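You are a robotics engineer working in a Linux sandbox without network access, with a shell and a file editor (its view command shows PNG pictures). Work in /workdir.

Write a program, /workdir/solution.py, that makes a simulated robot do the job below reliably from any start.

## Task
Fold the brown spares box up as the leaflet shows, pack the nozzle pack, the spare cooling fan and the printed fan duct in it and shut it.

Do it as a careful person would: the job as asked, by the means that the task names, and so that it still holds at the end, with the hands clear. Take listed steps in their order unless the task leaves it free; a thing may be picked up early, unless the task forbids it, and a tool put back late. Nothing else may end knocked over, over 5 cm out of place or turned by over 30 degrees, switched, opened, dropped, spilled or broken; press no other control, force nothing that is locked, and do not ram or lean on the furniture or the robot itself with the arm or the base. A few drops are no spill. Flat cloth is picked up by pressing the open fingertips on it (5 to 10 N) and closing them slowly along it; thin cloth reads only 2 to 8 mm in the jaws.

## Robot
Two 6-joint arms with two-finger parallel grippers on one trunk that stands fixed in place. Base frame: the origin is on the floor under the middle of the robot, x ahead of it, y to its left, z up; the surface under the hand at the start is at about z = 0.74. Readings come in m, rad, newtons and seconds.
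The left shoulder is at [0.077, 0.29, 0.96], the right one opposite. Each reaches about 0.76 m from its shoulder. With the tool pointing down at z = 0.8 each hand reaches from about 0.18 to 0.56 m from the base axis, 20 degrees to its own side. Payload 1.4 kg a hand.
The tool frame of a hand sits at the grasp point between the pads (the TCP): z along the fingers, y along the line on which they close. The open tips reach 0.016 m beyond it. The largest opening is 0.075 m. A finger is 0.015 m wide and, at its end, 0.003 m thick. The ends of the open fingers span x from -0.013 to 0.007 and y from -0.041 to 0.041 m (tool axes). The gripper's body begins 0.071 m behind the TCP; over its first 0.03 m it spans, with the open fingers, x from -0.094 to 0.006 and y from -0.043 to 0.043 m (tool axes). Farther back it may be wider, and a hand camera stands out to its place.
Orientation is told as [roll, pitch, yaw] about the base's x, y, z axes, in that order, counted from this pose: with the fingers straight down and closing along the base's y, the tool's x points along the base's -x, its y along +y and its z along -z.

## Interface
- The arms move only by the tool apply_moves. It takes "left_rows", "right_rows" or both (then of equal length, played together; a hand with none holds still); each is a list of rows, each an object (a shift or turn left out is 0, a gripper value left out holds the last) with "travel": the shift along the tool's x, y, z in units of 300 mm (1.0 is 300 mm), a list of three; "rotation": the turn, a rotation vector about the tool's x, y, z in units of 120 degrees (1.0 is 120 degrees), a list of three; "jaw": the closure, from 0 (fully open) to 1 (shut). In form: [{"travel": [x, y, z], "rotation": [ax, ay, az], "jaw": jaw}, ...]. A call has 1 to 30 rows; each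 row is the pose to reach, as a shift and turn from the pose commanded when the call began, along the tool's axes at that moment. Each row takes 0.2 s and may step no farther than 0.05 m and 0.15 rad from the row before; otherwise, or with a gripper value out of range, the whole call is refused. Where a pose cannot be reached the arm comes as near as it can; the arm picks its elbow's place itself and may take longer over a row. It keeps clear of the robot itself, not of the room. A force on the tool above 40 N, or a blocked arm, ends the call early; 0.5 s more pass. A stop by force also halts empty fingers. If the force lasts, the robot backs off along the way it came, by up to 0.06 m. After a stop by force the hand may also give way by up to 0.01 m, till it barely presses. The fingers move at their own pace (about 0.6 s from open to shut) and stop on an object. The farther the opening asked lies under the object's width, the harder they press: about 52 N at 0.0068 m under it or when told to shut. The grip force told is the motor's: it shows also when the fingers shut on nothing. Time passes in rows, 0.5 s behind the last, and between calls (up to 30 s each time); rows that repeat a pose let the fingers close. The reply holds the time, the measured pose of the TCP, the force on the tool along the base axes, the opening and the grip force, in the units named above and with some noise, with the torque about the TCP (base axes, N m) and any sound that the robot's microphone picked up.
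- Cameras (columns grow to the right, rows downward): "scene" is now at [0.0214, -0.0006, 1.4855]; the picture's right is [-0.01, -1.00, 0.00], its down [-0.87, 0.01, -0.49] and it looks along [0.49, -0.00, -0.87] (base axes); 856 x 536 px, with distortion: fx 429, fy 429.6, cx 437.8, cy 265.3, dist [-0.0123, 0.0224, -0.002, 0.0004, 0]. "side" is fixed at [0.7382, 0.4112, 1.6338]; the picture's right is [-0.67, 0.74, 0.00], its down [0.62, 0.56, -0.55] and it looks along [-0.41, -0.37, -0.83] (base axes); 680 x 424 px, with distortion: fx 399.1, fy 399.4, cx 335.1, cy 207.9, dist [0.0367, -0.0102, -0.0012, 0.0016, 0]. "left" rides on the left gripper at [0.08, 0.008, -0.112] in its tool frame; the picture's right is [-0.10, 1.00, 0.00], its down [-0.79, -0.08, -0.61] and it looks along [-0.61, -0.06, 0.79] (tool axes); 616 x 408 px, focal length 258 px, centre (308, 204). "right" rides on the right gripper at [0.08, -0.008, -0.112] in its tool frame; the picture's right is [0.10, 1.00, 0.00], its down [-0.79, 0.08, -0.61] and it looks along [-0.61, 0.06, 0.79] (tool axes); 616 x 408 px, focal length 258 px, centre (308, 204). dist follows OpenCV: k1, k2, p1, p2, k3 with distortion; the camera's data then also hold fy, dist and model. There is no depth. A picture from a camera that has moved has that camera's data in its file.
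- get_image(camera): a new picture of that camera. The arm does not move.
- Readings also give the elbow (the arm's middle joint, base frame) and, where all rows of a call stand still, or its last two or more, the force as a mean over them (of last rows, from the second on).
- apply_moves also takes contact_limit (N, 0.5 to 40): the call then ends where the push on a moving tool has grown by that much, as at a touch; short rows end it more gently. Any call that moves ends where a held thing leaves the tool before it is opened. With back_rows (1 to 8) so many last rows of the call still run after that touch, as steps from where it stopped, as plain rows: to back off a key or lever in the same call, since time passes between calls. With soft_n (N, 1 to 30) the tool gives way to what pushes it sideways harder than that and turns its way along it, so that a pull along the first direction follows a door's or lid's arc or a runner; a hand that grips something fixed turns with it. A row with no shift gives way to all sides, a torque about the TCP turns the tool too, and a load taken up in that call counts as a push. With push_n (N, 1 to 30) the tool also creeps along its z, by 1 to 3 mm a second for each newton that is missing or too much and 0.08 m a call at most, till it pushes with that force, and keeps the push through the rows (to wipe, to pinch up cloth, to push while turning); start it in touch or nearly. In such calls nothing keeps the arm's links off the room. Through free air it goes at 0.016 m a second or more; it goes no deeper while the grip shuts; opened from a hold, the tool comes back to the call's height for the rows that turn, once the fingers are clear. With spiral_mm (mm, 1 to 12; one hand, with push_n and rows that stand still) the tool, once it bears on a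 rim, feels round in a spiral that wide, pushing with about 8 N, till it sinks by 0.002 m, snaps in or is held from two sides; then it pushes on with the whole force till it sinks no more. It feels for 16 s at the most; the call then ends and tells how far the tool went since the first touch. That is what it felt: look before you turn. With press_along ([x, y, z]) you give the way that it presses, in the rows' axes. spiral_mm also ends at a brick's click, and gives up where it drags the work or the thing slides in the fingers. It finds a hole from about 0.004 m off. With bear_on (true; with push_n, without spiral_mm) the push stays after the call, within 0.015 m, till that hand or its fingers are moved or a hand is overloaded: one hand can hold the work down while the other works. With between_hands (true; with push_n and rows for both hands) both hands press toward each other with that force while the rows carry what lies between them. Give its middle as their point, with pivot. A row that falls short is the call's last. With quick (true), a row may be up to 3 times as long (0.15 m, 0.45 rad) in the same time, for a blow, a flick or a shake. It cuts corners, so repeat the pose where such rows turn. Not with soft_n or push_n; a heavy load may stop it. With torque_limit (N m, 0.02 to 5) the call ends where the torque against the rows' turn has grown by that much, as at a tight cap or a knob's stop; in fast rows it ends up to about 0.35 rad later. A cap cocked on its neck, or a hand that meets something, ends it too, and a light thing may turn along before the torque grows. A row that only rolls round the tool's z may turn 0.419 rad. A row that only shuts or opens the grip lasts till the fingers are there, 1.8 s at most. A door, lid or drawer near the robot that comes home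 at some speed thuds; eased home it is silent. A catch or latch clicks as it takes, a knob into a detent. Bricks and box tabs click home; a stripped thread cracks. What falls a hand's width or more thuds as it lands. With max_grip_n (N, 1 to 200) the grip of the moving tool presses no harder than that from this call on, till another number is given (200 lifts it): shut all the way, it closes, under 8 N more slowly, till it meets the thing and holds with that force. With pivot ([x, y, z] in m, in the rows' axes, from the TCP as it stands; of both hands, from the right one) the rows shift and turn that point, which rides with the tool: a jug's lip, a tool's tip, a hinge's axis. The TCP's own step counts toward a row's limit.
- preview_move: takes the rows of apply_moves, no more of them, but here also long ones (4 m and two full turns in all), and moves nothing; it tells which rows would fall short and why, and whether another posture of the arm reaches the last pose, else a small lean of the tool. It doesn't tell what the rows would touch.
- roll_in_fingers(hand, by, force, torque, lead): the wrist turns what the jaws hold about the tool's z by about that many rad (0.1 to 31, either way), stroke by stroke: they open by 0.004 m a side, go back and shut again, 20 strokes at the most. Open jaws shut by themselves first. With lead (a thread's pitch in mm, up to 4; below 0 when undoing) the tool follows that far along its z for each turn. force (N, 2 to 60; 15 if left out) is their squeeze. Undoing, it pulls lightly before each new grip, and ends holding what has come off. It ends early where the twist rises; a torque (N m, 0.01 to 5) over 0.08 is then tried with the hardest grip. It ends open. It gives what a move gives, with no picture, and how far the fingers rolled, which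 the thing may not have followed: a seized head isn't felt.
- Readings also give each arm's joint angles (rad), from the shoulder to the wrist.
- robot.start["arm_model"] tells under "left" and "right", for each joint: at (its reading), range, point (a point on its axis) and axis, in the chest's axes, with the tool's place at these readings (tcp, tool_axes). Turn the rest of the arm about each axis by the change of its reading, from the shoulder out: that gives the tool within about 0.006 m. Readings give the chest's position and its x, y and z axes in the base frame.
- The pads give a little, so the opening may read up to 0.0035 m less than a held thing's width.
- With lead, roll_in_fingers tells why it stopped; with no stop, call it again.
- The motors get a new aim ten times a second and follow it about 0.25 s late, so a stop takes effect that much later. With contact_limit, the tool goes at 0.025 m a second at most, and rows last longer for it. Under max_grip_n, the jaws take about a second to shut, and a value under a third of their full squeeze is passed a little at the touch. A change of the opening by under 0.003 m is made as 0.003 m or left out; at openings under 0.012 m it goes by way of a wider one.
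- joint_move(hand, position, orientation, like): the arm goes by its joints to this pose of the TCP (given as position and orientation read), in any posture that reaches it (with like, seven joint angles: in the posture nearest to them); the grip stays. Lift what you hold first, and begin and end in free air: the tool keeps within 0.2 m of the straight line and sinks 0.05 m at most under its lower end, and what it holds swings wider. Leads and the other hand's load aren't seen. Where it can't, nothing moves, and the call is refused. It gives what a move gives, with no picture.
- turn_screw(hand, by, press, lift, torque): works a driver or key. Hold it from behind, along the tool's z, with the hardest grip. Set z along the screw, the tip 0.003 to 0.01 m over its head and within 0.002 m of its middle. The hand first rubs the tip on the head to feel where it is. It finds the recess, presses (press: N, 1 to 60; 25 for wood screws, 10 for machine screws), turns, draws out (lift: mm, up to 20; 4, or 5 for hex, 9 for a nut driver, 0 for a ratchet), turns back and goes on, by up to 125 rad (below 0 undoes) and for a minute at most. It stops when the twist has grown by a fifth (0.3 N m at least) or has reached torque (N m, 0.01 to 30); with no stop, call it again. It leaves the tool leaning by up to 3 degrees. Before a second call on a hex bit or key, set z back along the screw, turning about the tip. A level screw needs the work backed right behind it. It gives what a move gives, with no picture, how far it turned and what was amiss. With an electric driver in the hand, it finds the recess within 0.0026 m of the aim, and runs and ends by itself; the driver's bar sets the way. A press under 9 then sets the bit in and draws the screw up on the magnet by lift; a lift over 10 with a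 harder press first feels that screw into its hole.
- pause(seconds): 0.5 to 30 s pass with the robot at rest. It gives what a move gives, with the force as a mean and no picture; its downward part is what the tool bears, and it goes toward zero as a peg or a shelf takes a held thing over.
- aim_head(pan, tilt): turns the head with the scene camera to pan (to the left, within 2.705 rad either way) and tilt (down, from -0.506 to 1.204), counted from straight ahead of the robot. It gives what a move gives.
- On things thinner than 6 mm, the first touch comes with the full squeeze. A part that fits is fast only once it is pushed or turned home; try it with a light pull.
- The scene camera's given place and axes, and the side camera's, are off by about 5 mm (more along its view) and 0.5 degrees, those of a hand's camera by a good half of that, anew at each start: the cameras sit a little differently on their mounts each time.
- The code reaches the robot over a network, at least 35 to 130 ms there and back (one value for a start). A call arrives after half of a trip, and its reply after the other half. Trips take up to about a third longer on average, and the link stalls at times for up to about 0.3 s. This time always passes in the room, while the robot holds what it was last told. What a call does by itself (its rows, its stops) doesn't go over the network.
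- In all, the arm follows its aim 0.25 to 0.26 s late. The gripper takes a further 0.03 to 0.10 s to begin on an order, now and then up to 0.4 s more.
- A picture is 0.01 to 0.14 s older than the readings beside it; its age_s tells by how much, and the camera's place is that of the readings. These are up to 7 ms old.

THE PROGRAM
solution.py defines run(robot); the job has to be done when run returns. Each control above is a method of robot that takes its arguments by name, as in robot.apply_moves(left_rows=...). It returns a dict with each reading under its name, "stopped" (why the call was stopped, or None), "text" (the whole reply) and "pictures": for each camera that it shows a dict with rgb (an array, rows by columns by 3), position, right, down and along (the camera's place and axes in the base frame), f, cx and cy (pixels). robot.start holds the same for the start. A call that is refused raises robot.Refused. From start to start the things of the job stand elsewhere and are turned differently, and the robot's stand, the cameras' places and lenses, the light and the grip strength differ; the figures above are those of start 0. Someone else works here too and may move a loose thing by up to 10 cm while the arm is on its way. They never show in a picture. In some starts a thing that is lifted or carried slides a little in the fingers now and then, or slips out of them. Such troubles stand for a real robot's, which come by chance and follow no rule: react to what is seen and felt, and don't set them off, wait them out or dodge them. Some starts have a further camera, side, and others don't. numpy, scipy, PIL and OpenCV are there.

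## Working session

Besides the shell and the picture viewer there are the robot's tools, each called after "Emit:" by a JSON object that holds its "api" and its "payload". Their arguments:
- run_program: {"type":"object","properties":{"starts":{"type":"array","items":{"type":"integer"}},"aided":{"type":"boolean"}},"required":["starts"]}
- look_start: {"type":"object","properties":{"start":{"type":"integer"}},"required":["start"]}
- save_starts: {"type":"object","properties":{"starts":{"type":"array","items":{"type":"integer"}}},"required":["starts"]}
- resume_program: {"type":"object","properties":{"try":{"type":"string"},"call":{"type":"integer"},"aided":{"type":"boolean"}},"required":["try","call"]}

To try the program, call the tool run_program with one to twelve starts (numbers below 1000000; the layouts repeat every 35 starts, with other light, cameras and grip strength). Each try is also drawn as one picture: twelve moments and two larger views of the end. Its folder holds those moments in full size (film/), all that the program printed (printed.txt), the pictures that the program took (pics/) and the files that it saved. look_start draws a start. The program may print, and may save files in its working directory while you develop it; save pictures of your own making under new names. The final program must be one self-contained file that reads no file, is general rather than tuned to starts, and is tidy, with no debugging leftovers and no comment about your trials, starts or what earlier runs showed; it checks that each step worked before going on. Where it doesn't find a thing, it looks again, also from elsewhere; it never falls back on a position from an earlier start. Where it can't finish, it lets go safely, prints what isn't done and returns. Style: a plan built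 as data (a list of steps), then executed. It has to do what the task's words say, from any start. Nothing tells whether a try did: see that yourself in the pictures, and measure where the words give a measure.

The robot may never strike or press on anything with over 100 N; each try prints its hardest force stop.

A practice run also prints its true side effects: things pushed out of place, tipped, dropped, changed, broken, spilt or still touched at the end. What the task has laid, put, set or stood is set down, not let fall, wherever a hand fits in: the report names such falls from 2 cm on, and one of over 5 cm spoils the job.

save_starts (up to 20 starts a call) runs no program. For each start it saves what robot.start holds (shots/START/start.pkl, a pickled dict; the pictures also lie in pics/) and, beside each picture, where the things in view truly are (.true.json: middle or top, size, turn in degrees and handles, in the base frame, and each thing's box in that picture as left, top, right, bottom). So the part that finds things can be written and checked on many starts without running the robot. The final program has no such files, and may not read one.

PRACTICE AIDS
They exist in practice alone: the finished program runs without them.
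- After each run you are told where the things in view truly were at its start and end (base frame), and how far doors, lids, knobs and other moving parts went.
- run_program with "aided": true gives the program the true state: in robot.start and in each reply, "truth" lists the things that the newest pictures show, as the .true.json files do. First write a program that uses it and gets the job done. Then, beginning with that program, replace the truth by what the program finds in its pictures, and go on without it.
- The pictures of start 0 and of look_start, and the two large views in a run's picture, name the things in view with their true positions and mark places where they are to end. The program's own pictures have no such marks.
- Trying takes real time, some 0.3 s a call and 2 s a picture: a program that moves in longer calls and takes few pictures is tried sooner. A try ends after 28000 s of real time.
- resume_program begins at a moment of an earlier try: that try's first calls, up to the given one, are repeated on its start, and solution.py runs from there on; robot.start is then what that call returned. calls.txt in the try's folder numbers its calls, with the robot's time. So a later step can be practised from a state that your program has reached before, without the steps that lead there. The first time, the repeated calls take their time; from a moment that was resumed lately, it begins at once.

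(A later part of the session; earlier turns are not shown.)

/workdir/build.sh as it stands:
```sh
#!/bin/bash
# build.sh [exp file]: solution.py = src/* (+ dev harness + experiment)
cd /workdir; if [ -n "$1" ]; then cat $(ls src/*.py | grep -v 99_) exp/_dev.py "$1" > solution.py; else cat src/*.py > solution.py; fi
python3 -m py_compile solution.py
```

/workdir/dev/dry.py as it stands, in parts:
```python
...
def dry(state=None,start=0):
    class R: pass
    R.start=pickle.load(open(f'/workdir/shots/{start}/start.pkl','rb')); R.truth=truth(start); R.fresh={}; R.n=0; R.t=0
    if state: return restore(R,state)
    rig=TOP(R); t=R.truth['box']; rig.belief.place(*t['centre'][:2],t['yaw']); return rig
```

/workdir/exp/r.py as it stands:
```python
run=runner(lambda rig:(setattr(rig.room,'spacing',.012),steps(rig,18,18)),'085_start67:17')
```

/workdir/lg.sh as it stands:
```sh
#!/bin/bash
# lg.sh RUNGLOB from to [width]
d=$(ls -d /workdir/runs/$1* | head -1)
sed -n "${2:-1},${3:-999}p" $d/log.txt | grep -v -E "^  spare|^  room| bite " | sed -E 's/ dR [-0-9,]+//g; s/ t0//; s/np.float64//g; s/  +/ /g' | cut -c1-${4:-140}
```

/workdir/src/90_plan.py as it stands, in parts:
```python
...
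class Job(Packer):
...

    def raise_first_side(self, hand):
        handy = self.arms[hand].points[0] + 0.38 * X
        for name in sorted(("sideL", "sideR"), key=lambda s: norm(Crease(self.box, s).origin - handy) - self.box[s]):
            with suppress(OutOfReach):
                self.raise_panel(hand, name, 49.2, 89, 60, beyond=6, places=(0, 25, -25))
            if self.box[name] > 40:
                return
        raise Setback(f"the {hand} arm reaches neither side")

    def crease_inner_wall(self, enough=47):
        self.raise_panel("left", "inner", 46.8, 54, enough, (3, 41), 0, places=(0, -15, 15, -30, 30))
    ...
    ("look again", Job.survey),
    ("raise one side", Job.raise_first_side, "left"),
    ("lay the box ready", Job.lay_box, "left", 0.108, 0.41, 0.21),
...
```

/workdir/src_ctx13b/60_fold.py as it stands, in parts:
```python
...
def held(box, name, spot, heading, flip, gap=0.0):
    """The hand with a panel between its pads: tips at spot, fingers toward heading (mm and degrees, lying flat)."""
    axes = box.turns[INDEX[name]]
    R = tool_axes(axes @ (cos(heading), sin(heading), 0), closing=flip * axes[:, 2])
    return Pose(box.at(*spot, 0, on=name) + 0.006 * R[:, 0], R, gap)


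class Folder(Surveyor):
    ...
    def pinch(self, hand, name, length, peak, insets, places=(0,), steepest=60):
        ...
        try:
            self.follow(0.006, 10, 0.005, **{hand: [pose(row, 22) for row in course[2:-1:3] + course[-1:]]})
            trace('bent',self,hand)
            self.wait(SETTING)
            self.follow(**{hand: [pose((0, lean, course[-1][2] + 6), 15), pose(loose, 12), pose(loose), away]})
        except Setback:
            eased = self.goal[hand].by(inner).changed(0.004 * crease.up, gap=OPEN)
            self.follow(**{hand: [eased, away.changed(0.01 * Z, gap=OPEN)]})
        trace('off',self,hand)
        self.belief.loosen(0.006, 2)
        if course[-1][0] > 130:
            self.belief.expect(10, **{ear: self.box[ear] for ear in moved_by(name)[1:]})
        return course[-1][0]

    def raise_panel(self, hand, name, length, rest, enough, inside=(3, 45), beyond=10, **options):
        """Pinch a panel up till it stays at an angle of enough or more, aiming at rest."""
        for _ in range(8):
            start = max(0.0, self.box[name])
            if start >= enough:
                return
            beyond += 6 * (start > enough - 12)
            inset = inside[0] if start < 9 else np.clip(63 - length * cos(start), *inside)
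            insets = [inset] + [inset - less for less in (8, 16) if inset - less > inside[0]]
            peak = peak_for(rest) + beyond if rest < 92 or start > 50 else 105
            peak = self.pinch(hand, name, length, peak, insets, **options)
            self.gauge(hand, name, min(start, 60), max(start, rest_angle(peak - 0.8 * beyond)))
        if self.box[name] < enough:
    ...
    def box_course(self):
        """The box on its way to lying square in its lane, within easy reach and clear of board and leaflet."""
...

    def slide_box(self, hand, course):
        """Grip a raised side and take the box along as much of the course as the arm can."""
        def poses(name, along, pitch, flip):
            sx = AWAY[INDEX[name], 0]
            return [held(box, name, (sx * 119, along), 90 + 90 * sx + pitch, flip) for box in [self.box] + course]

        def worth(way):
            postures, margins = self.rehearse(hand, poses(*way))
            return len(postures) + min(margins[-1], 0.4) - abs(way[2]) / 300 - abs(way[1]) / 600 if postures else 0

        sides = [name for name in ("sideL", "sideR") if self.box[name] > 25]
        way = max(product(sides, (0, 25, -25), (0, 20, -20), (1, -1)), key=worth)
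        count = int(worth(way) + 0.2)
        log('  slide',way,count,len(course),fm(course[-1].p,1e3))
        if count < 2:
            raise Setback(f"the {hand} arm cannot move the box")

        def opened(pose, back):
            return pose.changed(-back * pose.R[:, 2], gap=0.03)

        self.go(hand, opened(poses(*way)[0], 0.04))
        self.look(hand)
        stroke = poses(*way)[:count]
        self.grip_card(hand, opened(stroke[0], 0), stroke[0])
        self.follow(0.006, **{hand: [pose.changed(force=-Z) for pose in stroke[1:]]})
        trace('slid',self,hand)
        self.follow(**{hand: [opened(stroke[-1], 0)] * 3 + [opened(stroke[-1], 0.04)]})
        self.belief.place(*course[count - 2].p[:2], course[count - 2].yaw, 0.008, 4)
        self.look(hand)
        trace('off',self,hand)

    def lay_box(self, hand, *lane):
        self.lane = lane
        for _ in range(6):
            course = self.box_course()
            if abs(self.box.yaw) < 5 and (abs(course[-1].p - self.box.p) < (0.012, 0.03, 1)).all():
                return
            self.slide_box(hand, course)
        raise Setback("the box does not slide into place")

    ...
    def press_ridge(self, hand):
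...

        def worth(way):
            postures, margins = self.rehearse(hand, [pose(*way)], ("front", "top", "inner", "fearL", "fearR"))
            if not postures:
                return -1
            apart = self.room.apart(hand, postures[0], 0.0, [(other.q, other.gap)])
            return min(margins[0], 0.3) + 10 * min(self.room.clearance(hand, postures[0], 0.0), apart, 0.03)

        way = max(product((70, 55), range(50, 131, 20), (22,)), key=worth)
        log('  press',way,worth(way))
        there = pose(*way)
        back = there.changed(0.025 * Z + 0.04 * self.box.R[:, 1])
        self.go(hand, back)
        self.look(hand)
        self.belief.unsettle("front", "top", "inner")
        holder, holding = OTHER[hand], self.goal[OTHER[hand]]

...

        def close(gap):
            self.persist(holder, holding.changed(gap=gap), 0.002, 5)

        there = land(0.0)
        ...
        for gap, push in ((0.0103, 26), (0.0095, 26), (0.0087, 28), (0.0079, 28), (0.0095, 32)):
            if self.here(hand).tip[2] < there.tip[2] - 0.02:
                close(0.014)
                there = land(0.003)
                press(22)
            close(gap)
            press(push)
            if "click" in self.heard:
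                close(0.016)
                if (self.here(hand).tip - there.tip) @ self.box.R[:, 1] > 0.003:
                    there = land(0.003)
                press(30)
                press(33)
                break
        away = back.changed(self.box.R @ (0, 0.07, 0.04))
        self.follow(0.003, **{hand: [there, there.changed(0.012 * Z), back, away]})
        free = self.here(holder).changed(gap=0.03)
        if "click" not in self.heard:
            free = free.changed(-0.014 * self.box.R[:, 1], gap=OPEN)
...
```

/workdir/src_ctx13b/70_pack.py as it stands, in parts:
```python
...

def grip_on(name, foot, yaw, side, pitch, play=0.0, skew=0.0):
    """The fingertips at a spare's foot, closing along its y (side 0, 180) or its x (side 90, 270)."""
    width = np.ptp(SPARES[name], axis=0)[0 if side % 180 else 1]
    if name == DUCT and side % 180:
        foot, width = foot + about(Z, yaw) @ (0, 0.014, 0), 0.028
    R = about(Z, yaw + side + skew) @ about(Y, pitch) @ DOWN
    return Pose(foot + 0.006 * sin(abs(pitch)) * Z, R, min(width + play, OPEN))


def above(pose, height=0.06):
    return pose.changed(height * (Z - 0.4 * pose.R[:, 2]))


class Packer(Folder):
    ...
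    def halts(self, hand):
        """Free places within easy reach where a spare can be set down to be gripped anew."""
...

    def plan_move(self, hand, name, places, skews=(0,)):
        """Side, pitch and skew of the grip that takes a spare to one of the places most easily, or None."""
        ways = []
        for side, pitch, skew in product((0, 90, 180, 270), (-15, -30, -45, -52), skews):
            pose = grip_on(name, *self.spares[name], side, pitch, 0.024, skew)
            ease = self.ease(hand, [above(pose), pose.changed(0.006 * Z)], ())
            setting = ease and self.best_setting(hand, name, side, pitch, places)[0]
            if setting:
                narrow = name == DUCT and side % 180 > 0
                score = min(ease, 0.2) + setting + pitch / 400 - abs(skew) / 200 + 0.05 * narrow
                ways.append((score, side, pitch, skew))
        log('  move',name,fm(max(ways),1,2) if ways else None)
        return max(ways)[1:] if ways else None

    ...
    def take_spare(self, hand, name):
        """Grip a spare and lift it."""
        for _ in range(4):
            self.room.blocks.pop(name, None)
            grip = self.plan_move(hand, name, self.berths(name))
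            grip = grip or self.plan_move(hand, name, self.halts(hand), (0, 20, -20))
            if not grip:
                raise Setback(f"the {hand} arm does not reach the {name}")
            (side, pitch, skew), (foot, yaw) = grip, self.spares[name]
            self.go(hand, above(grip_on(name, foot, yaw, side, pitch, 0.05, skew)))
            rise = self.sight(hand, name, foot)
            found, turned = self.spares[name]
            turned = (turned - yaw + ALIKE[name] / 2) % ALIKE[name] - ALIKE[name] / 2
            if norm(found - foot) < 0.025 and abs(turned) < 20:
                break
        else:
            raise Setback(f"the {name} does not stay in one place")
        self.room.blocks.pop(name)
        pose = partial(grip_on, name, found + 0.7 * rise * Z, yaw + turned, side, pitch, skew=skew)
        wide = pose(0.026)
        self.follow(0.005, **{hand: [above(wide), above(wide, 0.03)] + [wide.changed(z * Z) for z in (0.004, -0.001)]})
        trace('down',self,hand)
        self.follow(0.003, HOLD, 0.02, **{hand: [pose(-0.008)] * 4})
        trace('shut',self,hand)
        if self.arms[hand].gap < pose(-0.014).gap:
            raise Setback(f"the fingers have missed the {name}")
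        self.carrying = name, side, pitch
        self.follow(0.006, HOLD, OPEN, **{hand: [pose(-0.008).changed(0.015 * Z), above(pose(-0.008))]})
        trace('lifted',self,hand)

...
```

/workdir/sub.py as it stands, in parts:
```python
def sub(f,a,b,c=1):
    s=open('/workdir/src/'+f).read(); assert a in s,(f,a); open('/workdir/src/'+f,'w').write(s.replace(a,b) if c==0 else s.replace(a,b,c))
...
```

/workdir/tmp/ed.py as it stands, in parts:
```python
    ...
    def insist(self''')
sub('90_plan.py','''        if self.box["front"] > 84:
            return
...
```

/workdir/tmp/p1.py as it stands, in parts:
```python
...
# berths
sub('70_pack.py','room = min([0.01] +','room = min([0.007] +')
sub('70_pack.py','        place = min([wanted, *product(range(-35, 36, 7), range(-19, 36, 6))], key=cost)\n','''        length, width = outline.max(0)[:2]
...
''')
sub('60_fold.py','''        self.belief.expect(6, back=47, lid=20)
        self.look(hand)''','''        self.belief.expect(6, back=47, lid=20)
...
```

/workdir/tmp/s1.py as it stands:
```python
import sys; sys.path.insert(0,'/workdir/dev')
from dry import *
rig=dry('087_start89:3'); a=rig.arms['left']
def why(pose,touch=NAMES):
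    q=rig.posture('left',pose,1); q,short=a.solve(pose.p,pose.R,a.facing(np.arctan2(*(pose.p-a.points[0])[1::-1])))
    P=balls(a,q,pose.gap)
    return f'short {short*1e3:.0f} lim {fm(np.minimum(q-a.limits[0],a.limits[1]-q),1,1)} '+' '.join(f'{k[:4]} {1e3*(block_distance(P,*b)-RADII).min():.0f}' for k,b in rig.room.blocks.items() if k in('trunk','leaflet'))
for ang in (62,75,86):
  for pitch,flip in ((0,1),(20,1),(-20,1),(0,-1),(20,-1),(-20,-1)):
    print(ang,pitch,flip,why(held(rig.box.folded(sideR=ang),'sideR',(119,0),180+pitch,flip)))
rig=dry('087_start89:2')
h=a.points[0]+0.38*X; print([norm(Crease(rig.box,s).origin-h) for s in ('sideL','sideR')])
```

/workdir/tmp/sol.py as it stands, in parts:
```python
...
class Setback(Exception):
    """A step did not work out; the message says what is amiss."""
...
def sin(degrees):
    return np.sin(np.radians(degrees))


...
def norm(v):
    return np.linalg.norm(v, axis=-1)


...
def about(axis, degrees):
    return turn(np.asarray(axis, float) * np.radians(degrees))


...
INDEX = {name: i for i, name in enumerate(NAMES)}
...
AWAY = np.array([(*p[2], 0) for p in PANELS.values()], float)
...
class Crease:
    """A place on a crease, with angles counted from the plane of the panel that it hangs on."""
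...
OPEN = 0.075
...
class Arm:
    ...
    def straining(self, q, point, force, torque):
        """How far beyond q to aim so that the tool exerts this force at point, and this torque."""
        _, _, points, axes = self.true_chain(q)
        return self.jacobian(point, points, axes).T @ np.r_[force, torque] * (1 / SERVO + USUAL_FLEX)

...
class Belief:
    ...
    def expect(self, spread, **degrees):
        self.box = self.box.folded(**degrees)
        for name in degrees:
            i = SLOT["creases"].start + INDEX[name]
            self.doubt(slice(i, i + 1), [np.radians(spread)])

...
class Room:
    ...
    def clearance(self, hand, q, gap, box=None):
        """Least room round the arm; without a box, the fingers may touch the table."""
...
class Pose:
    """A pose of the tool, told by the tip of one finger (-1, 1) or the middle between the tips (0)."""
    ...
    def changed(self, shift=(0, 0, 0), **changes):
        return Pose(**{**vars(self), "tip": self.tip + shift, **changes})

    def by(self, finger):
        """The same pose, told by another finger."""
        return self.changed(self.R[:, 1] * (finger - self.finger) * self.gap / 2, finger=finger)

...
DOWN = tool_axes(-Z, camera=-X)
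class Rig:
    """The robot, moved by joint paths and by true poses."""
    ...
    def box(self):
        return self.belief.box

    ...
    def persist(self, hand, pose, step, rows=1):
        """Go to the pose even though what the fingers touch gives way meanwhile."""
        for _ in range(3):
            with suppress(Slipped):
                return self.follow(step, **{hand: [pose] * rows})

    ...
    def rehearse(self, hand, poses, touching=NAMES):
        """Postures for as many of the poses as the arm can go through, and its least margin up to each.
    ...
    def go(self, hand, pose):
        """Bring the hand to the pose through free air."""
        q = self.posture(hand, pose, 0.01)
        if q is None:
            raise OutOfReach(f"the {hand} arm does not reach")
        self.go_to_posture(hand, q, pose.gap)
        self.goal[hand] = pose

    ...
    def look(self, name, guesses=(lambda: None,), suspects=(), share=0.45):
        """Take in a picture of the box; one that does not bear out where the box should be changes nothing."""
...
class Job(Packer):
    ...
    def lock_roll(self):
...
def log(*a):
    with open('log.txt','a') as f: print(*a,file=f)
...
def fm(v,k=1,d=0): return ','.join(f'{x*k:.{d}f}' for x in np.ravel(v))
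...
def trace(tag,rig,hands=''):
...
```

```bash
cd /workdir && cat > tmp/p.py <<'E'
from sub import *
sub('70_pack.py','''def grip_on(name, foot, yaw, side, pitch, play=0.0, skew=0.0):
    """The fingertips at a spare's foot, closing along its y (side 0, 180) or its x (side 90, 270)."""
''','''def grip_on(name, foot, yaw, side, pitch, play=0.0, skew=0.0, short=0.0):
    """The fingertips at a spare's foot or short of it, closing along its y (side 0, 180) or its x (side 90, 270)."""
''')
sub('70_pack.py','''    R = about(Z, yaw + side + skew) @ about(Y, pitch) @ DOWN
    return Pose(foot + 0.006 * sin(abs(pitch)) * Z, R, min(width + play, OPEN))
''','''    facing = about(Z, yaw + side + skew)
    return Pose(foot + facing @ (-short, 0, 0.006 * sin(-pitch)), facing @ about(Y, pitch) @ DOWN,
                min(width + play, OPEN))
''')
sub('70_pack.py','''    def plan_move(self, hand, name, places, skews=(0,)):
        """Side, pitch and skew of the grip that takes a spare to one of the places most easily, or None."""
        ways = []
        for side, pitch, skew in product((0, 90, 180, 270), (-15, -30, -45, -52), skews):
            pose = grip_on(name, *self.spares[name], side, pitch, 0.024, skew)
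''','''    def plan_move(self, hand, name, places, skews=(0,), short=0.0):
        """Side, pitch, skew and shortfall of the grip that takes a spare to one of the places most easily, or None."""
        ways = []
        for side, pitch, skew in product((0, 90, 180, 270), (-15, -30, -45, -52), skews):
            pose = grip_on(name, *self.spares[name], side, pitch, 0.024, skew, short)
''')
sub('70_pack.py','''                ways.append((score, side, pitch, skew))
        log('  move',name,fm(max(ways),1,2) if ways else None)''','''                ways.append((score, side, pitch, skew, short))
        log('  move',name,fm(max(ways),1,3) if ways else None)''')
sub('70_pack.py','''            grip = grip or self.plan_move(hand, name, self.halts(hand), (0, 20, -20))
            if not grip:
                raise Setback(f"the {hand} arm does not reach the {name}")
            (side, pitch, skew), (foot, yaw) = grip, self.spares[name]
            self.go(hand, above(grip_on(name, foot, yaw, side, pitch, 0.05, skew)))
''','''            for short in (0.0, 0.008, 0.016, 0.03):
                grip = grip or self.plan_move(hand, name, self.halts(hand), (0, 20, -20), short)
            if not grip:
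                raise Setback(f"the {hand} arm does not reach the {name}")
            (side, pitch, skew, short), (foot, yaw) = grip, self.spares[name]
            self.go(hand, above(grip_on(name, foot, yaw, side, pitch, 0.05, skew, short)))
''')
sub('70_pack.py','''            if norm(found - foot) < 0.025 and abs(turned) < 20:''','''            if norm(found - foot) < (0.005 if short else 0.025) and abs(turned) < 20:''')
sub('70_pack.py','''yaw + turned, side, pitch, skew=skew)''','''yaw + turned, side, pitch, skew=skew, short=short)''')
E
PYTHONPATH=. python3 tmp/p.py; echo "run=runner(lambda rig:steps(rig,27),'087_start84:26')" > exp/r.py; ./build.sh exp/r.py; python3 tmp/s1.py
```

```text
62 0 1 short 77 lim 2.7,0.6,0.3,0.0,1.1,0.0 trun 47 leaf 117
62 20 1 short 55 lim 2.7,0.4,0.1,0.0,0.9,0.0 trun 38 leaf 103
62 -20 1 short 112 lim 2.8,0.6,0.4,0.0,1.4,0.0 trun 51 leaf 128
62 0 -1 short 94 lim 2.8,0.5,0.0,0.0,1.2,1.3 trun 40 leaf 127
62 20 -1 short 59 lim 2.8,0.5,0.0,0.1,0.9,1.4 trun 40 leaf 121
62 -20 -1 short 137 lim 2.7,0.5,0.1,0.0,1.4,1.3 trun 42 leaf 132
75 0 1 short 70 lim 2.8,0.8,0.6,0.2,1.3,0.0 trun 59 leaf 134
75 20 1 short 57 lim 2.7,0.5,0.2,0.1,1.0,0.0 trun 43 leaf 111
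75 -20 1 short 101 lim 2.8,0.6,0.3,0.0,1.5,0.0 trun 51 leaf 136
75 0 -1 short 74 lim 2.7,0.5,0.0,0.0,1.3,1.4 trun 42 leaf 140
75 20 -1 short 24 lim 2.8,0.5,0.0,0.2,1.1,1.4 trun 43 leaf 125
75 -20 -1 short 113 lim 2.6,0.5,0.1,0.0,1.5,1.4 trun 41 leaf 141
86 0 1 short 74 lim 2.8,0.6,0.1,0.0,1.4,0.0 trun 45 leaf 133
86 20 1 short 65 lim 2.7,0.9,0.9,0.6,1.2,0.0 trun 69 leaf 132
86 -20 1 short 100 lim 2.7,0.8,0.6,0.2,1.5,0.0 trun 60 leaf 149
86 0 -1 short 60 lim 2.6,0.5,0.0,0.0,1.5,1.4 trun 43 leaf 147
86 20 -1 short 0 lim 2.7,0.8,0.6,0.5,1.3,1.4 trun 61 leaf 130
86 -20 -1 short 96 lim 2.6,0.5,0.0,0.0,1.4,1.5 trun 40 leaf 144
[np.float64(0.3443638515076207), np.float64(0.3023434075256102)]
```

Emit:
{"api": "resume_program", "payload": {"try": "087_start84", "call": 541, "aided": true}}

```text
start 84: the program ran to its end; ended at 1867 s after 68 calls; force stops 0; side effects: none; picture: runs/088_start84/film.png
truly, at the start (base frame, m): brown spares box middle [0.494, 0.179, 0.741], turned -2.0 degrees; nozzle pack middle [0.726, -0.103, 0.758], turned -86.0 degrees; brown spares box inside top [0.494, 0.181, 0.743], turned -2.0 degrees; spare cooling fan middle [0.556, -0.114, 0.759], turned -86.0 degrees; printed fan duct middle [0.641, -0.109, 0.759], turned -86.0 degrees; brown spares box left side middle [0.383, 0.184, 0.741], turned to -0.0 degrees (shut 90.0, open 0.0); brown spares box left front ear middle [0.379, 0.089, 0.741], turned to -0.0 degrees (shut 90.0, open 0.0); brown spares box left back ear middle [0.387, 0.277, 0.741], turned to 0.0 degrees (shut 90.0, open 0.0); brown spares box front wall middle [0.49, 0.086, 0.741], turned to -0.0 degrees (shut 90.0, open 0.0); brown spares box back wall middle [0.498, 0.273, 0.741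], turned to -0.0 degrees (shut 90.0, open 0.0); brown spares box wall top middle [0.489, 0.058, 0.741], turned to -0.0 degrees (shut 90.0, open 0.0); brown spares box left lid wing middle [0.401, 0.368, 0.741], turned to 0.0 degrees (shut 90.0, open 0.0); brown spares box inner wall middle [0.488, 0.03, 0.741], turned to 0.0 degrees (shut 90.0, open 0.0); brown spares box lid middle [0.501, 0.361, 0.741], turned to -0.0 degrees (shut 90.0, open 0.0); brown spares box right side middle [0.605, 0.175, 0.741], turned to -0.0 degrees (shut 90.0, open 0.0); brown spares box right front ear middle [0.601, 0.08, 0.741], turned to -0.0 degrees (shut 90.0, open 0.0)
truly, at the end (base frame, m): brown spares box middle [0.444, 0.144, 0.741], turned 1.0 degrees; nozzle pack middle [0.447, 0.11, 0.752], turned 0.0 degrees; brown spares box inside top [0.444, 0.145, 0.743], turned 1.0 degrees; spare cooling fan middle [0.478, 0.17, 0.753], turned -90.0 degrees; printed fan duct middle [0.415, 0.164, 0.753], turned 2.0 degrees; brown spares box left back ear middle [0.384, 0.209, 0.766], turned to 89.8 degrees (shut 90.0, open 0.0); brown spares box back wall middle [0.443, 0.214, 0.766], turned to 87.7 degrees (shut 90.0, open 0.0); brown spares box left lid wing middle [0.364, 0.148, 0.769], turned to 98.3 degrees (shut 90.0, open 0.0); brown spares box right back ear middle [0.502, 0.21, 0.766], turned to 89.6 degrees (shut 90.0, open 0.0); brown spares box left side middle [0.357, 0.143, 0.766], turned to 89.8 degrees (shut 90.0, open 0.0); brown spares box lid middle [0.444, 0.151, 0.787], turned to 95.2 degrees (shut 90.0, open 0.0)
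truly, parts that move: brown spares box left side turns from 90 (shut) to 0 (open) degrees: -0 at the start, -0 to 142.8 on the way, 89.8 at the end; brown spares box left front ear turns from 90 (shut) to 0 (open) degrees: -0 at the start, -14.2 to 154.5 on the way, 89.6 at the end; brown spares box left back ear turns from 90 (shut) to 0 (open) degrees: 0 at the start, -14.3 to 155 on the way, 89.8 at the end; brown spares box front wall turns from 90 (shut) to 0 (open) degrees: -0 at the start, -0.1 to 90.6 on the way, 89.5 at the end; brown spares box back wall turns from 90 (shut) to 0 (open) degrees: -0 at the start, -0.7 to 90.6 on the way, 87.7 at the end; brown spares box wall top turns from 90 (shut) to 0 (open) degrees: -0 at the start, -0 to 81.2 on the way, 79.9 at the end; brown spares box left lid wing turns from 90 (shut) to 0 (open) degrees: 0 at the start, 0 to 165.5 on the way, 98.3 at the end; brown spares box inner wall turns from 90 (shut) to 0 (open) degrees: 0 at the start, 0 to 154.5 on the way, 99.2 at the end
```

```bash
cd /workdir; ./lg.sh 088_start84 1 32 150; tail -3 runs/088_start84/log.txt; ./lg.sh 087_start84 276 306 200
```

```text
-- 27 pack the nozzle pack @541
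 move nozzle pack None
 move nozzle pack None
 move nozzle pack 1.059,270.000,-52.000,20.000,0.008
 range 66,79,85,80,73,66,59,52,45,39 732,-110,741 92
 move nozzle pack None
 move nozzle pack 1.134,270.000,-52.000,0.000,0.000
 range 57,75,93,92,85,77,69,61,53,45 735,-115,741 92
546 down r:290,-251,15 e 5,4,9 F 1,1,-2 g75/0 | box -2,7,-0 y2 flap=64 wingL=99 fearR=90 lid=18 sideR=89 front=90 top=80 inner=99 wingR=101
547 shut r:288,-254,11 e 3,1,4 F -0,1,0 g58/15 | box -2,7,-0 y2 
548 lifted r:263,-258,74 e -3,-2,-7 F 7,2,-2 g58/15 | box -2,7,-0 y2 fearL=90
550 set r:16,-548,3 e 2,-0,2 F -0,0,1 g58/15 | box -2,7,-0 y2 bearL=92 back=47 bearR=91 sideL=89
552 off r:-8,-540,91 e -1,1,-0 F 0,0,-1 g68/0 | box -2,7,-0 y2 
 range 52,64,80,90,87,79,71,64,56,49 462,-408,736 76
 move nozzle pack 1.302,270.000,-30.000,0.000,0.000
 range 79,88,93,93,89,84,80,74,68,62 458,-409,736 76
556 down r:6,-549,2 e -0,-1,4 F -1,1,6 g74/0 | box -2,7,-0 y2 
557 shut r:10,-548,3 e 4,-1,4 F 0,-0,1 g58/8 | box -2,7,-0 y2 
558 lifted r:-4,-547,80 e 1,-3,-0 F 1,-1,-1 g58/8 | box -2,7,-0 y2 
 look 560 r 219/332 -0,-1,-0 [0/0] top=90/80 inner=90/99
561 set r:1,-27,5 e 1,-1,2 F 4,3,1 g58/8 | box -2,6,-0 y2 
563 off r:2,-41,98 e 2,-1,-1 F 1,1,-1 g68/0 | box -2,6,-0 y2 
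 look 565 r 405/589 0,-1,-1 [33/37] top=90/80 inner=90/99
== mark 27 call 565 t=1773
-- 28 shut the lid @565
 sweep (-1, -15) 0.3055620364289875
 pin ((0, -64.3, 50.4), 0, -45, 0) 0.36
  outside 0 89,95
== mark 28 call 609 t=1867
ALL DONE
334 pinned l:-1,149,2 e -1,-1,1 F 2,0,13 g0/41 | box -2,6,1 y1 
 staple (1, 0, -45) 0.6435552344541823
 look 336 r 166/205 2,-1,-1 [19/21] top=-3/9 inner=100/92
341 wall -0.5,0.5,-0.4 r:-16,-97,38 e -1,0,1 F 1,-1,-1 g34/1 | box -2,6,1 y1 inner=105 front=54
342 wall -0.5,0.5,-0.4 r:-15,-91,40 e -0,-1,-1 F 0,-1,-1 g35/0 | box -2,6,1 y1 front=60
346 wall -0.0,1.8,-0.6 r:-15,-82,42 e -0,-1,-2 F -0,-3,-0 g35/0 | box -2,6,1 y1 inner=99 front=74
348 wall 0.3,2.4,-0.9 r:-15,-72,43 e -0,-1,-1 F -1,-3,2 g34/0 | box -2,6,1 y1 inner=93 front=88
349 tuck r:-24,-40,26 e -9,3,-11 F 1,1,1 g34/0 | box -2,6,1 y1 fearL=90 inner=132 front=90 top=13 sideL=87 fearR=90
351 close r:-27,-64,9 e -12,2,-9 F -1,-0,2 g10/10 | box -2,6,1 y1 inner=122 top=57
353 squeeze r:-27,-64,9 e -12,2,-9 F -1,0,2 g8/54 | box -2,6,1 y1 
355 loose r:-17,-65,14 e -2,1,0 F -1,-1,0 g14/2 | box 7,3,2 y2 t1 top=51
 press (55, 70, 22) 0.5709896430014405
 look 357 l 212/276 -6,-0,-1 [25/26] 
362 press 22 l:53,-66,55 e -2,-2,4 F -1,0,22 g0/41 | r:-18,-66,14 e -2,0,-0 F 0,0,1 g14/0 | box 5,4,1 y1 inner=106 top=69 sideR=88
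365 press 26 l:52,-65,54 e -3,-1,3 F -1,0,27 g0/41 | r:-17,-67,14 e -0,-1,0 F -0,2,-0 g11/5 | box 5,3,1 y1 inner=108
 >> 366 heard: click, click stopped in row 2 (right hand): the held thing left the tool; the commanded pose is now the measured one
369 press 26 l:47,-67,55 e -8,-4,4 F -2,0,27 g0/42 | r:-16,-65,13 e 1,1,-1 F 1,1,-0 g10/1 | box 7,4,1 y0 inner=101 top=80
 >> 371 left hand out of reach, approached as far as the arm can: row 2 (row 2: the arm would meet the other arm; short by 0.008 m and 0.017 rad)
!! SETBACK a move fell short play < follow < persist < press < press_ridge < lock_roll
371 at l:46,-67,52 e 0,0,0 F 1,-1,28 g0/42 | r:-15,-65,15 e 1,1,1 F -0,-0,-0 g16/0 | box 7,4,1 y0 
 box 0.94 478,142,740 0
 look 382 l 373/431 5,3,-0 [1/4] fearL=98/90 top=90/80 inner=90/99
 look 383 l 370/431 0,2,0 [1/4] fearL=98/90 top=90/80 inner=89/99
== mark 18 call 388 t=1191
-- 19 crease the flap @388
 pinch flap start 0 inset 3 b0.0 0 -1 0 45 [50. 44. 41.]
 look 390 l 129/136 1,0,2 [48/48] top=90/80 inner=90/99
```

```bash
cd /workdir && cat > tmp/p.py <<'E'
from sub import *
sub('60_fold.py','''        def close(gap):
            self.persist(holder, holding.changed(gap=gap), 0.002, 5)
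''','''        def close(gap, back=0.0):
            self.persist(holder, holding.changed(-back * holding.R[:, 2], gap=gap), 0.002, 5)
''')
sub('60_fold.py','''                close(0.016)
''','''                close(0.016)
                close(0.016, 0.02)
''')
sub('60_fold.py','''    def slide_box(self, hand, course):
        """Grip a raised side and take the box along as much of the course as the arm can."""
        def poses(name, along, pitch, flip):
            sx = AWAY[INDEX[name], 0]
            return [held(box, name, (sx * 119, along), 90 + 90 * sx + pitch, flip) for box in [self.box] + course]

        def worth(way):
            postures, margins = self.rehearse(hand, poses(*way))
            return len(postures) + min(margins[-1], 0.4) - abs(way[2]) / 300 - abs(way[1]) / 600 if postures else 0

        sides = [name for name in ("sideL", "sideR") if self.box[name] > 25]
        way = max(product(sides, (0, 25, -25), (0, 20, -20), (1, -1)), key=worth)
        count = int(worth(way) + 0.2)
        log('  slide',way,count,len(course),fm(course[-1].p,1e3))
        if count < 2:
            raise Setback(f"the {hand} arm cannot move the box")

        def opened(pose, back):
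            return pose.changed(-back * pose.R[:, 2], gap=0.03)

        self.go(hand, opened(poses(*way)[0], 0.04))
        self.look(hand)
        stroke = poses(*way)[:count]
''','''    def sliding(self, course, name, along, pitch, flip):
        """The poses of a hand that has a side between its pads and takes the box along the course."""
        sx = AWAY[INDEX[name], 0]
        return [held(box, name, (sx * 119, along), 90 + 90 * sx + pitch, flip) for box in [self.box] + course]

    def plan_slide(self, hand, course):
        """The grip on a raised side that gets farthest along the course, and through how many poses it gets."""
        def worth(way):
            postures, margins = self.rehearse(hand, self.sliding(course, *way)) if self.box[way[0]] > 25 else ((), ())
            return len(postures) + min(margins[-1], 0.4) - abs(way[2]) / 300 - abs(way[1]) / 600 if postures else 0

        way = max(product(("sideL", "sideR"), (0, 25, -25), (0, 20, -20, 35, -35), (1, -1)), key=worth)
        return way, int(worth(way) + 0.2)

    def slide_box(self, hand, course):
        """Grip a raised side and take the box along as much of the course as the arm can."""
        way, count = self.plan_slide(hand, course)
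        log('  slide',way,count,len(course),fm(course[-1].p,1e3))
        if count < 2:
            raise Setback(f"the {hand} arm cannot move the box")

        def opened(pose, back):
            return pose.changed(-back * pose.R[:, 2], gap=0.03)

        self.go(hand, opened(self.sliding(course, *way)[0], 0.04))
        self.look(hand)
        stroke = self.sliding(course, *way)[:count]
''')
E
PYTHONPATH=. python3 tmp/p.py; ./build.sh exp/e8.py; cat > tmp/s2.py <<'E'
import sys; sys.path.insert(0,'/workdir/dev')
from dry import *
rig=dry('087_start89:3'); rig.lane=(0.108,0.41,0.21)
for ang in (50,62,70,78,86):
    rig.belief.expect(1,sideR=ang); c=rig.box_course(); print(ang,rig.plan_slide('left',c),len(c))
rig.belief.expect(1,sideR=62)
for ang in (45,62,80):
    rig.belief.expect(1,sideL=ang); c=rig.box_course(); print('L',ang,rig.plan_slide('left',c),len(c))
E
python3 tmp/s2.py; grep -h "  slide" runs/08[2-7]*/log.txt | awk '{print $2,$4}' | sort | uniq -c
```

```text
50 (('sideL', 0, 0, 1), 0) 4
62 (('sideR', 25, 35, -1), 1) 4
70 (('sideR', 25, 35, -1), 2) 4
78 (('sideR', -25, 35, -1), 5) 4
86 (('sideR', 0, 35, -1), 5) 4
L 45 (('sideL', -25, -20, 1), 4) 4
L 62 (('sideL', 25, 0, 1), 5) 4
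L 80 (('sideL', 25, 0, 1), 5) 4
      1 ('sideL', -20,
     51 ('sideL', 0,
     10 ('sideR', 0,
      4 ('sideR', 20,
```

```bash
cd /workdir && cat > tmp/p.py <<'E'
from sub import *
sub('60_fold.py','''        """Grip a raised side and take the box along as much of the course as the arm can."""
        way, count''','''        """Grip a raised side and take the box along as much of the course as the arm can; returns whether it could."""
        way, count''')
sub('60_fold.py','''        if count < 2:
            raise Setback(f"the {hand} arm cannot move the box")
''','''        if count < 2:
            return False
''')
sub('60_fold.py','''        trace('off',self,hand)

    def lay_box(self, hand, *lane):
        self.lane = lane
        for _ in range(6):
''','''        trace('off',self,hand)
        return True

    def raise_handle(self, hand):
        """Raise a side, or raise it farther, for the hand to slide the box by."""
        handy = self.arms[hand].points[0] + 0.38 * X
        for name in sorted(("sideL", "sideR"), key=lambda s: norm(Crease(self.box, s).origin - handy) - self.box[s]):
            start = self.box[name]
            with suppress(OutOfReach):
                self.raise_panel(hand, name, 49.2, 89, 60 if start < 50 else 80, beyond=6, places=(0, 25, -25))
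            if self.box[name] > max(40, start):
                return
        raise Setback(f"the {hand} arm gets no hold on either side")

    def lay_box(self, hand, *lane):
        self.lane = lane
        for _ in range(8):
''')
sub('60_fold.py','''            self.slide_box(hand, course)
        raise Setback("the box does not''','''            if not self.slide_box(hand, course):
                self.raise_handle(hand)
        raise Setback("the box does not''')
sub('90_plan.py','''    def raise_first_side(self, hand):
        handy = self.arms[hand].points[0] + 0.38 * X
        for name in sorted(("sideL", "sideR"), key=lambda s: norm(Crease(self.box, s).origin - handy) - self.box[s]):
            with suppress(OutOfReach):
                self.raise_panel(hand, name, 49.2, 89, 60, beyond=6, places=(0, 25, -25))
            if self.box[name] > 40:
                return
        raise Setback(f"the {hand} arm reaches neither side")

''','')
sub('90_plan.py','Job.raise_first_side','Job.raise_handle')
E
PYTHONPATH=. python3 tmp/p.py; echo "run=runner(lambda rig:steps(rig,18,18),'087_start84:17')" > exp/r.py; ./build.sh exp/r.py
```

```text
(no output)
```

Emit:
{"api": "resume_program", "payload": {"try": "087_start84", "call": 331, "aided": true}}

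```text
start 84: the program ran to its end; ended at 1190 s after 54 calls; force stops 0; side effects: none; picture: runs/089_start84/film.png
truly, at the start (base frame, m): brown spares box middle [0.494, 0.179, 0.741], turned -2.0 degrees; nozzle pack middle [0.726, -0.103, 0.758], turned -86.0 degrees; brown spares box inside top [0.494, 0.181, 0.743], turned -2.0 degrees; spare cooling fan middle [0.556, -0.114, 0.759], turned -86.0 degrees; printed fan duct middle [0.641, -0.109, 0.759], turned -86.0 degrees; brown spares box left side middle [0.383, 0.184, 0.741], turned to -0.0 degrees (shut 90.0, open 0.0); brown spares box left front ear middle [0.379, 0.089, 0.741], turned to -0.0 degrees (shut 90.0, open 0.0); brown spares box left back ear middle [0.387, 0.277, 0.741], turned to 0.0 degrees (shut 90.0, open 0.0); brown spares box front wall middle [0.49, 0.086, 0.741], turned to -0.0 degrees (shut 90.0, open 0.0); brown spares box back wall middle [0.498, 0.273, 0.741], turned to -0.0 degrees (shut 90.0, open 0.0); brown spares box wall top middle [0.489, 0.058, 0.741], turned to -0.0 degrees (shut 90.0, open 0.0); brown spares box left lid wing middle [0.401, 0.368, 0.741], turned to 0.0 degrees (shut 90.0, open 0.0); brown spares box inner wall middle [0.488, 0.03, 0.741], turned to 0.0 degrees (shut 90.0, open 0.0); brown spares box lid middle [0.501, 0.361, 0.741], turned to -0.0 degrees (shut 90.0, open 0.0); brown spares box right side middle [0.605, 0.175, 0.741], turned to -0.0 degrees (shut 90.0, open 0.0); brown spares box right front ear middle [0.601, 0.08, 0.741], turned to -0.0 degrees (shut 90.0, open 0.0)
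truly, at the end (base frame, m): brown spares box middle [0.471, 0.143, 0.742], turned 2.0 degrees; nozzle pack middle [0.726, -0.103, 0.758], turned -86.0 degrees; brown spares box inside top [0.471, 0.145, 0.743], turned 2.0 degrees; spare cooling fan middle [0.556, -0.114, 0.759], turned -86.0 degrees; printed fan duct middle [0.641, -0.109, 0.759], turned -86.0 degrees; brown spares box left lid wing middle [0.365, 0.325, 0.742], turned to 0.0 degrees (shut 90.0, open 0.0); brown spares box lid flap middle [0.463, 0.409, 0.742], turned to 0.0 degrees (shut 90.0, open 0.0); brown spares box lid middle [0.466, 0.325, 0.742], turned to 0.1 degrees (shut 90.0, open 0.0); brown spares box left back ear middle [0.41, 0.206, 0.767], turned to 92.0 degrees (shut 90.0, open 0.0); brown spares box back wall middle [0.468, 0.237, 0.742], turned to -0.1 degrees (shut 90.0, open 0.0); brown spares box right lid wing middle [0.566, 0.331, 0.742], turned to 0.2 degrees (shut 90.0, open 0.0); brown spares box left side middle [0.384, 0.14, 0.766], turned to 88.9 degrees (shut 90.0, open 0.0); brown spares box right back ear middle [0.529, 0.209, 0.767], turned to 91.7 degrees (shut 90.0, open 0.0)
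truly, parts that move: brown spares box left side turns from 90 (shut) to 0 (open) degrees: -0 at the start, -0 to 142.8 on the way, 88.9 at the end; brown spares box left front ear turns from 90 (shut) to 0 (open) degrees: -0 at the start, -14.2 to 154.5 on the way, 89.6 at the end; brown spares box left back ear turns from 90 (shut) to 0 (open) degrees: 0 at the start, -14.3 to 155 on the way, 92 at the end; brown spares box front wall turns from 90 (shut) to 0 (open) degrees: -0 at the start, -0.1 to 90.6 on the way, 89.5 at the end; brown spares box back wall turns from 90 (shut) to 0 (open) degrees: -0 at the start, -0.7 to 0.6 on the way, -0.1 at the end; brown spares box wall top turns from 90 (shut) to 0 (open) degrees: -0 at the start, -0 to 81.1 on the way, 81.1 at the end; brown spares box left lid wing turns from 90 (shut) to 0 (open) degrees: 0 at the start, 0 to 0 on the way, 0 at the end; brown spares box inner wall turns from 90 (shut) to 0 (open) degrees: 0 at the start, 0 to 154.5 on the way, 97.9 at the end
roll the front wall over till its tabs click: a move fell short
```

```bash
cd /workdir && ./lg.sh 089_start84 12 32 220; ls runs/089_start84/film
```

```text
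351 close r:-28,-63,9 e -13,3,-9 F -3,-3,2 g10/14 | box -2,6,1 y1 inner=123 top=54
353 squeeze r:-28,-63,9 e -13,3,-9 F 0,3,2 g8/52 | box -2,6,1 y1 top=57
355 loose r:-17,-64,14 e -2,2,0 F -1,-1,-0 g14/2 | box 7,4,4 y2 t1 inner=121 top=52
 press (55, 70, 22) 0.5705221666398553
 look 357 l 205/286 -6,-1,-2 [24/25] 
362 press 22 l:53,-64,55 e -2,-1,4 F -1,1,22 g0/42 | r:-18,-64,14 e -2,2,1 F -1,-0,-1 g13/0 | box 7,4,1 y2 inner=106 top=69 sideR=88
365 press 26 l:52,-65,54 e -3,-1,3 F 1,1,27 g0/42 | r:-18,-64,16 e -1,2,2 F 0,-0,0 g10/6 | box 7,5,-0 y2 inner=110
 >> 368 heard: click, click
368 press 26 l:51,-65,53 e -4,-1,2 F 2,0,27 g0/42 | r:-18,-65,16 e -1,1,2 F 1,1,-1 g10/4 | box 7,5,1 y2 inner=100 top=80
 >> 370 right hand out of reach, approached as far as the arm can: row 9 (row 9: the arm would meet the other arm; short by 0.004 m and 0.0 rad)
!! SETBACK a move fell short play < follow < persist < close < press_ridge < lock_roll
370 at l:51,-65,53 e -4,-1,2 F 1,0,28 g0/42 | r:-26,-67,22 e 0,0,0 F 2,2,-1 g15/0 | box 7,5,1 y2 
 box 0.93 476,143,740 0
 look 379 l 376/424 4,7,0 [1/4] fearL=96/90 top=90/81 inner=90/98
 look 380 l 380/424 -0,0,-0 [1/4] fearL=97/90 top=90/81 inner=89/98
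== mark 18 call 385 t=1188
ALL DONE
00_0s.png
01_44s.png
02_98s.png
03_161s.png
04_236s.png
05_331s.png
06_534s.png
07_747s.png
08_980s.png
09_1150s.png
10_1189s.png
11_1190s.png
```

```bash
cd /workdir && cat > tmp/p.py <<'E'
from sub import *
sub('60_fold.py','''        def close(gap, back=0.0):
            self.persist(holder, holding.changed(-back * holding.R[:, 2], gap=gap), 0.002, 5)
''','''        def close(gap):
            self.persist(holder, holding.changed(gap=gap), 0.002, 5)
''')
sub('60_fold.py','''                close(0.016, 0.02)
''','')
sub('60_fold.py','''            apart = self.room.apart(hand, postures[0], 0.0, [(other.q, other.gap)])
''','''            strain = self.arms[hand].straining(postures[0], pose(*way).tip, -33 * Z, np.zeros(3))
            apart = self.room.apart(hand, postures[0], 0.0, [(other.q, other.gap)], strain)
            log('   way',way,fm([margins[0],apart,self.room.apart(hand, postures[0], 0.0, [(other.q, other.gap)]),self.room.clearance(hand, postures[0], 0.0)],1e3))
''')
E
PYTHONPATH=. python3 tmp/p.py; ./build.sh exp/r.py; cat > tmp/s3.py <<'E'
import sys; sys.path.insert(0,'/workdir/dev')
from dry import *
Rig.here=lambda s,h:s.goal[h].by(0)
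for st in sys.argv[1:]:
    rig=dry(st+':17'); print(st,np.round(rig.box.p,3))
    sol.log=lambda *a: print(*a) if a[0].strip() in('way','press') else None
    try: rig.lock_roll()
    except Exception as e: print(repr(e))
E
python3 tmp/s3.py 087_start84 087_start72; grep -h "  press (" runs/08[2-7]*/log.txt | awk '{print $2,$3}' | sort | uniq -c
```

```text
087_start84 [0.461 0.142 0.741]
   way (70, 70, 22) 108,-3,41,57
   way (70, 90, 22) 237,-19,25,78
   way (55, 70, 22) 266,-20,30,67
   way (55, 90, 22) 230,-30,11,81
   way (70, 70, 22) 108,-3,41,57
  press (70, 70, 22) 0.08140447824224795
Setback('the tabs are not in their slots')
087_start72 [0.447 0.141 0.741]
   way (70, 70, 22) 265,-7,43,68
   way (70, 90, 22) 233,-23,24,81
   way (55, 70, 22) 447,-21,29,73
   way (55, 90, 22) 224,-33,10,84
   way (70, 70, 22) 265,-7,43,68
  press (70, 70, 22) 0.19949568763783032
Setback('the tabs are not in their slots')
      7 (55, 50,
     16 (55, 70,
      1 (70, 70,
```

```bash
cd /workdir && cat > tmp/p.py <<'E'
from sub import *
sub('60_fold.py','''            log('   way',way,fm([margins[0],apart,self.room.apart(hand, postures[0], 0.0, [(other.q, other.gap)]),self.room.clearance(hand, postures[0], 0.0)],1e3))
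            return min(margins[0], 0.3) + 10 * min(self.room.clearance(hand, postures[0], 0.0), apart, 0.03)
''','''            room = min(self.room.clearance(hand, postures[0], 0.0), apart + 0.042, 0.03)
            return min(margins[0], 0.3) + 20 * room - way[0] / 1000
''')
sub('60_fold.py','product((70, 55), range','product((55, 62, 69), range')
E
PYTHONPATH=. python3 tmp/p.py; ./build.sh exp/r.py; python3 tmp/s3.py 087_start84 087_start72 087_start76 087_start79 087_start85 087_start88| grep -v Setb; ./build.sh exp/e8.py
```

```text
087_start84 [0.461 0.142 0.741]
  press (62, 70, 22) 0.7334287363885372
087_start72 [0.447 0.141 0.741]
  press (69, 70, 22) 0.8121262941364167
087_start76 [0.45  0.144 0.741]
  press (55, 70, 22) 0.8449999999999999
087_start79 [0.405 0.14  0.741]
  press (55, 50, 22) 0.8449999999999999
087_start85 [0.455 0.14  0.741]
  press (55, 70, 22) 0.7917271009440034
087_start88 [0.401 0.142 0.741]
  press (55, 70, 22) 0.8449999999999999
```

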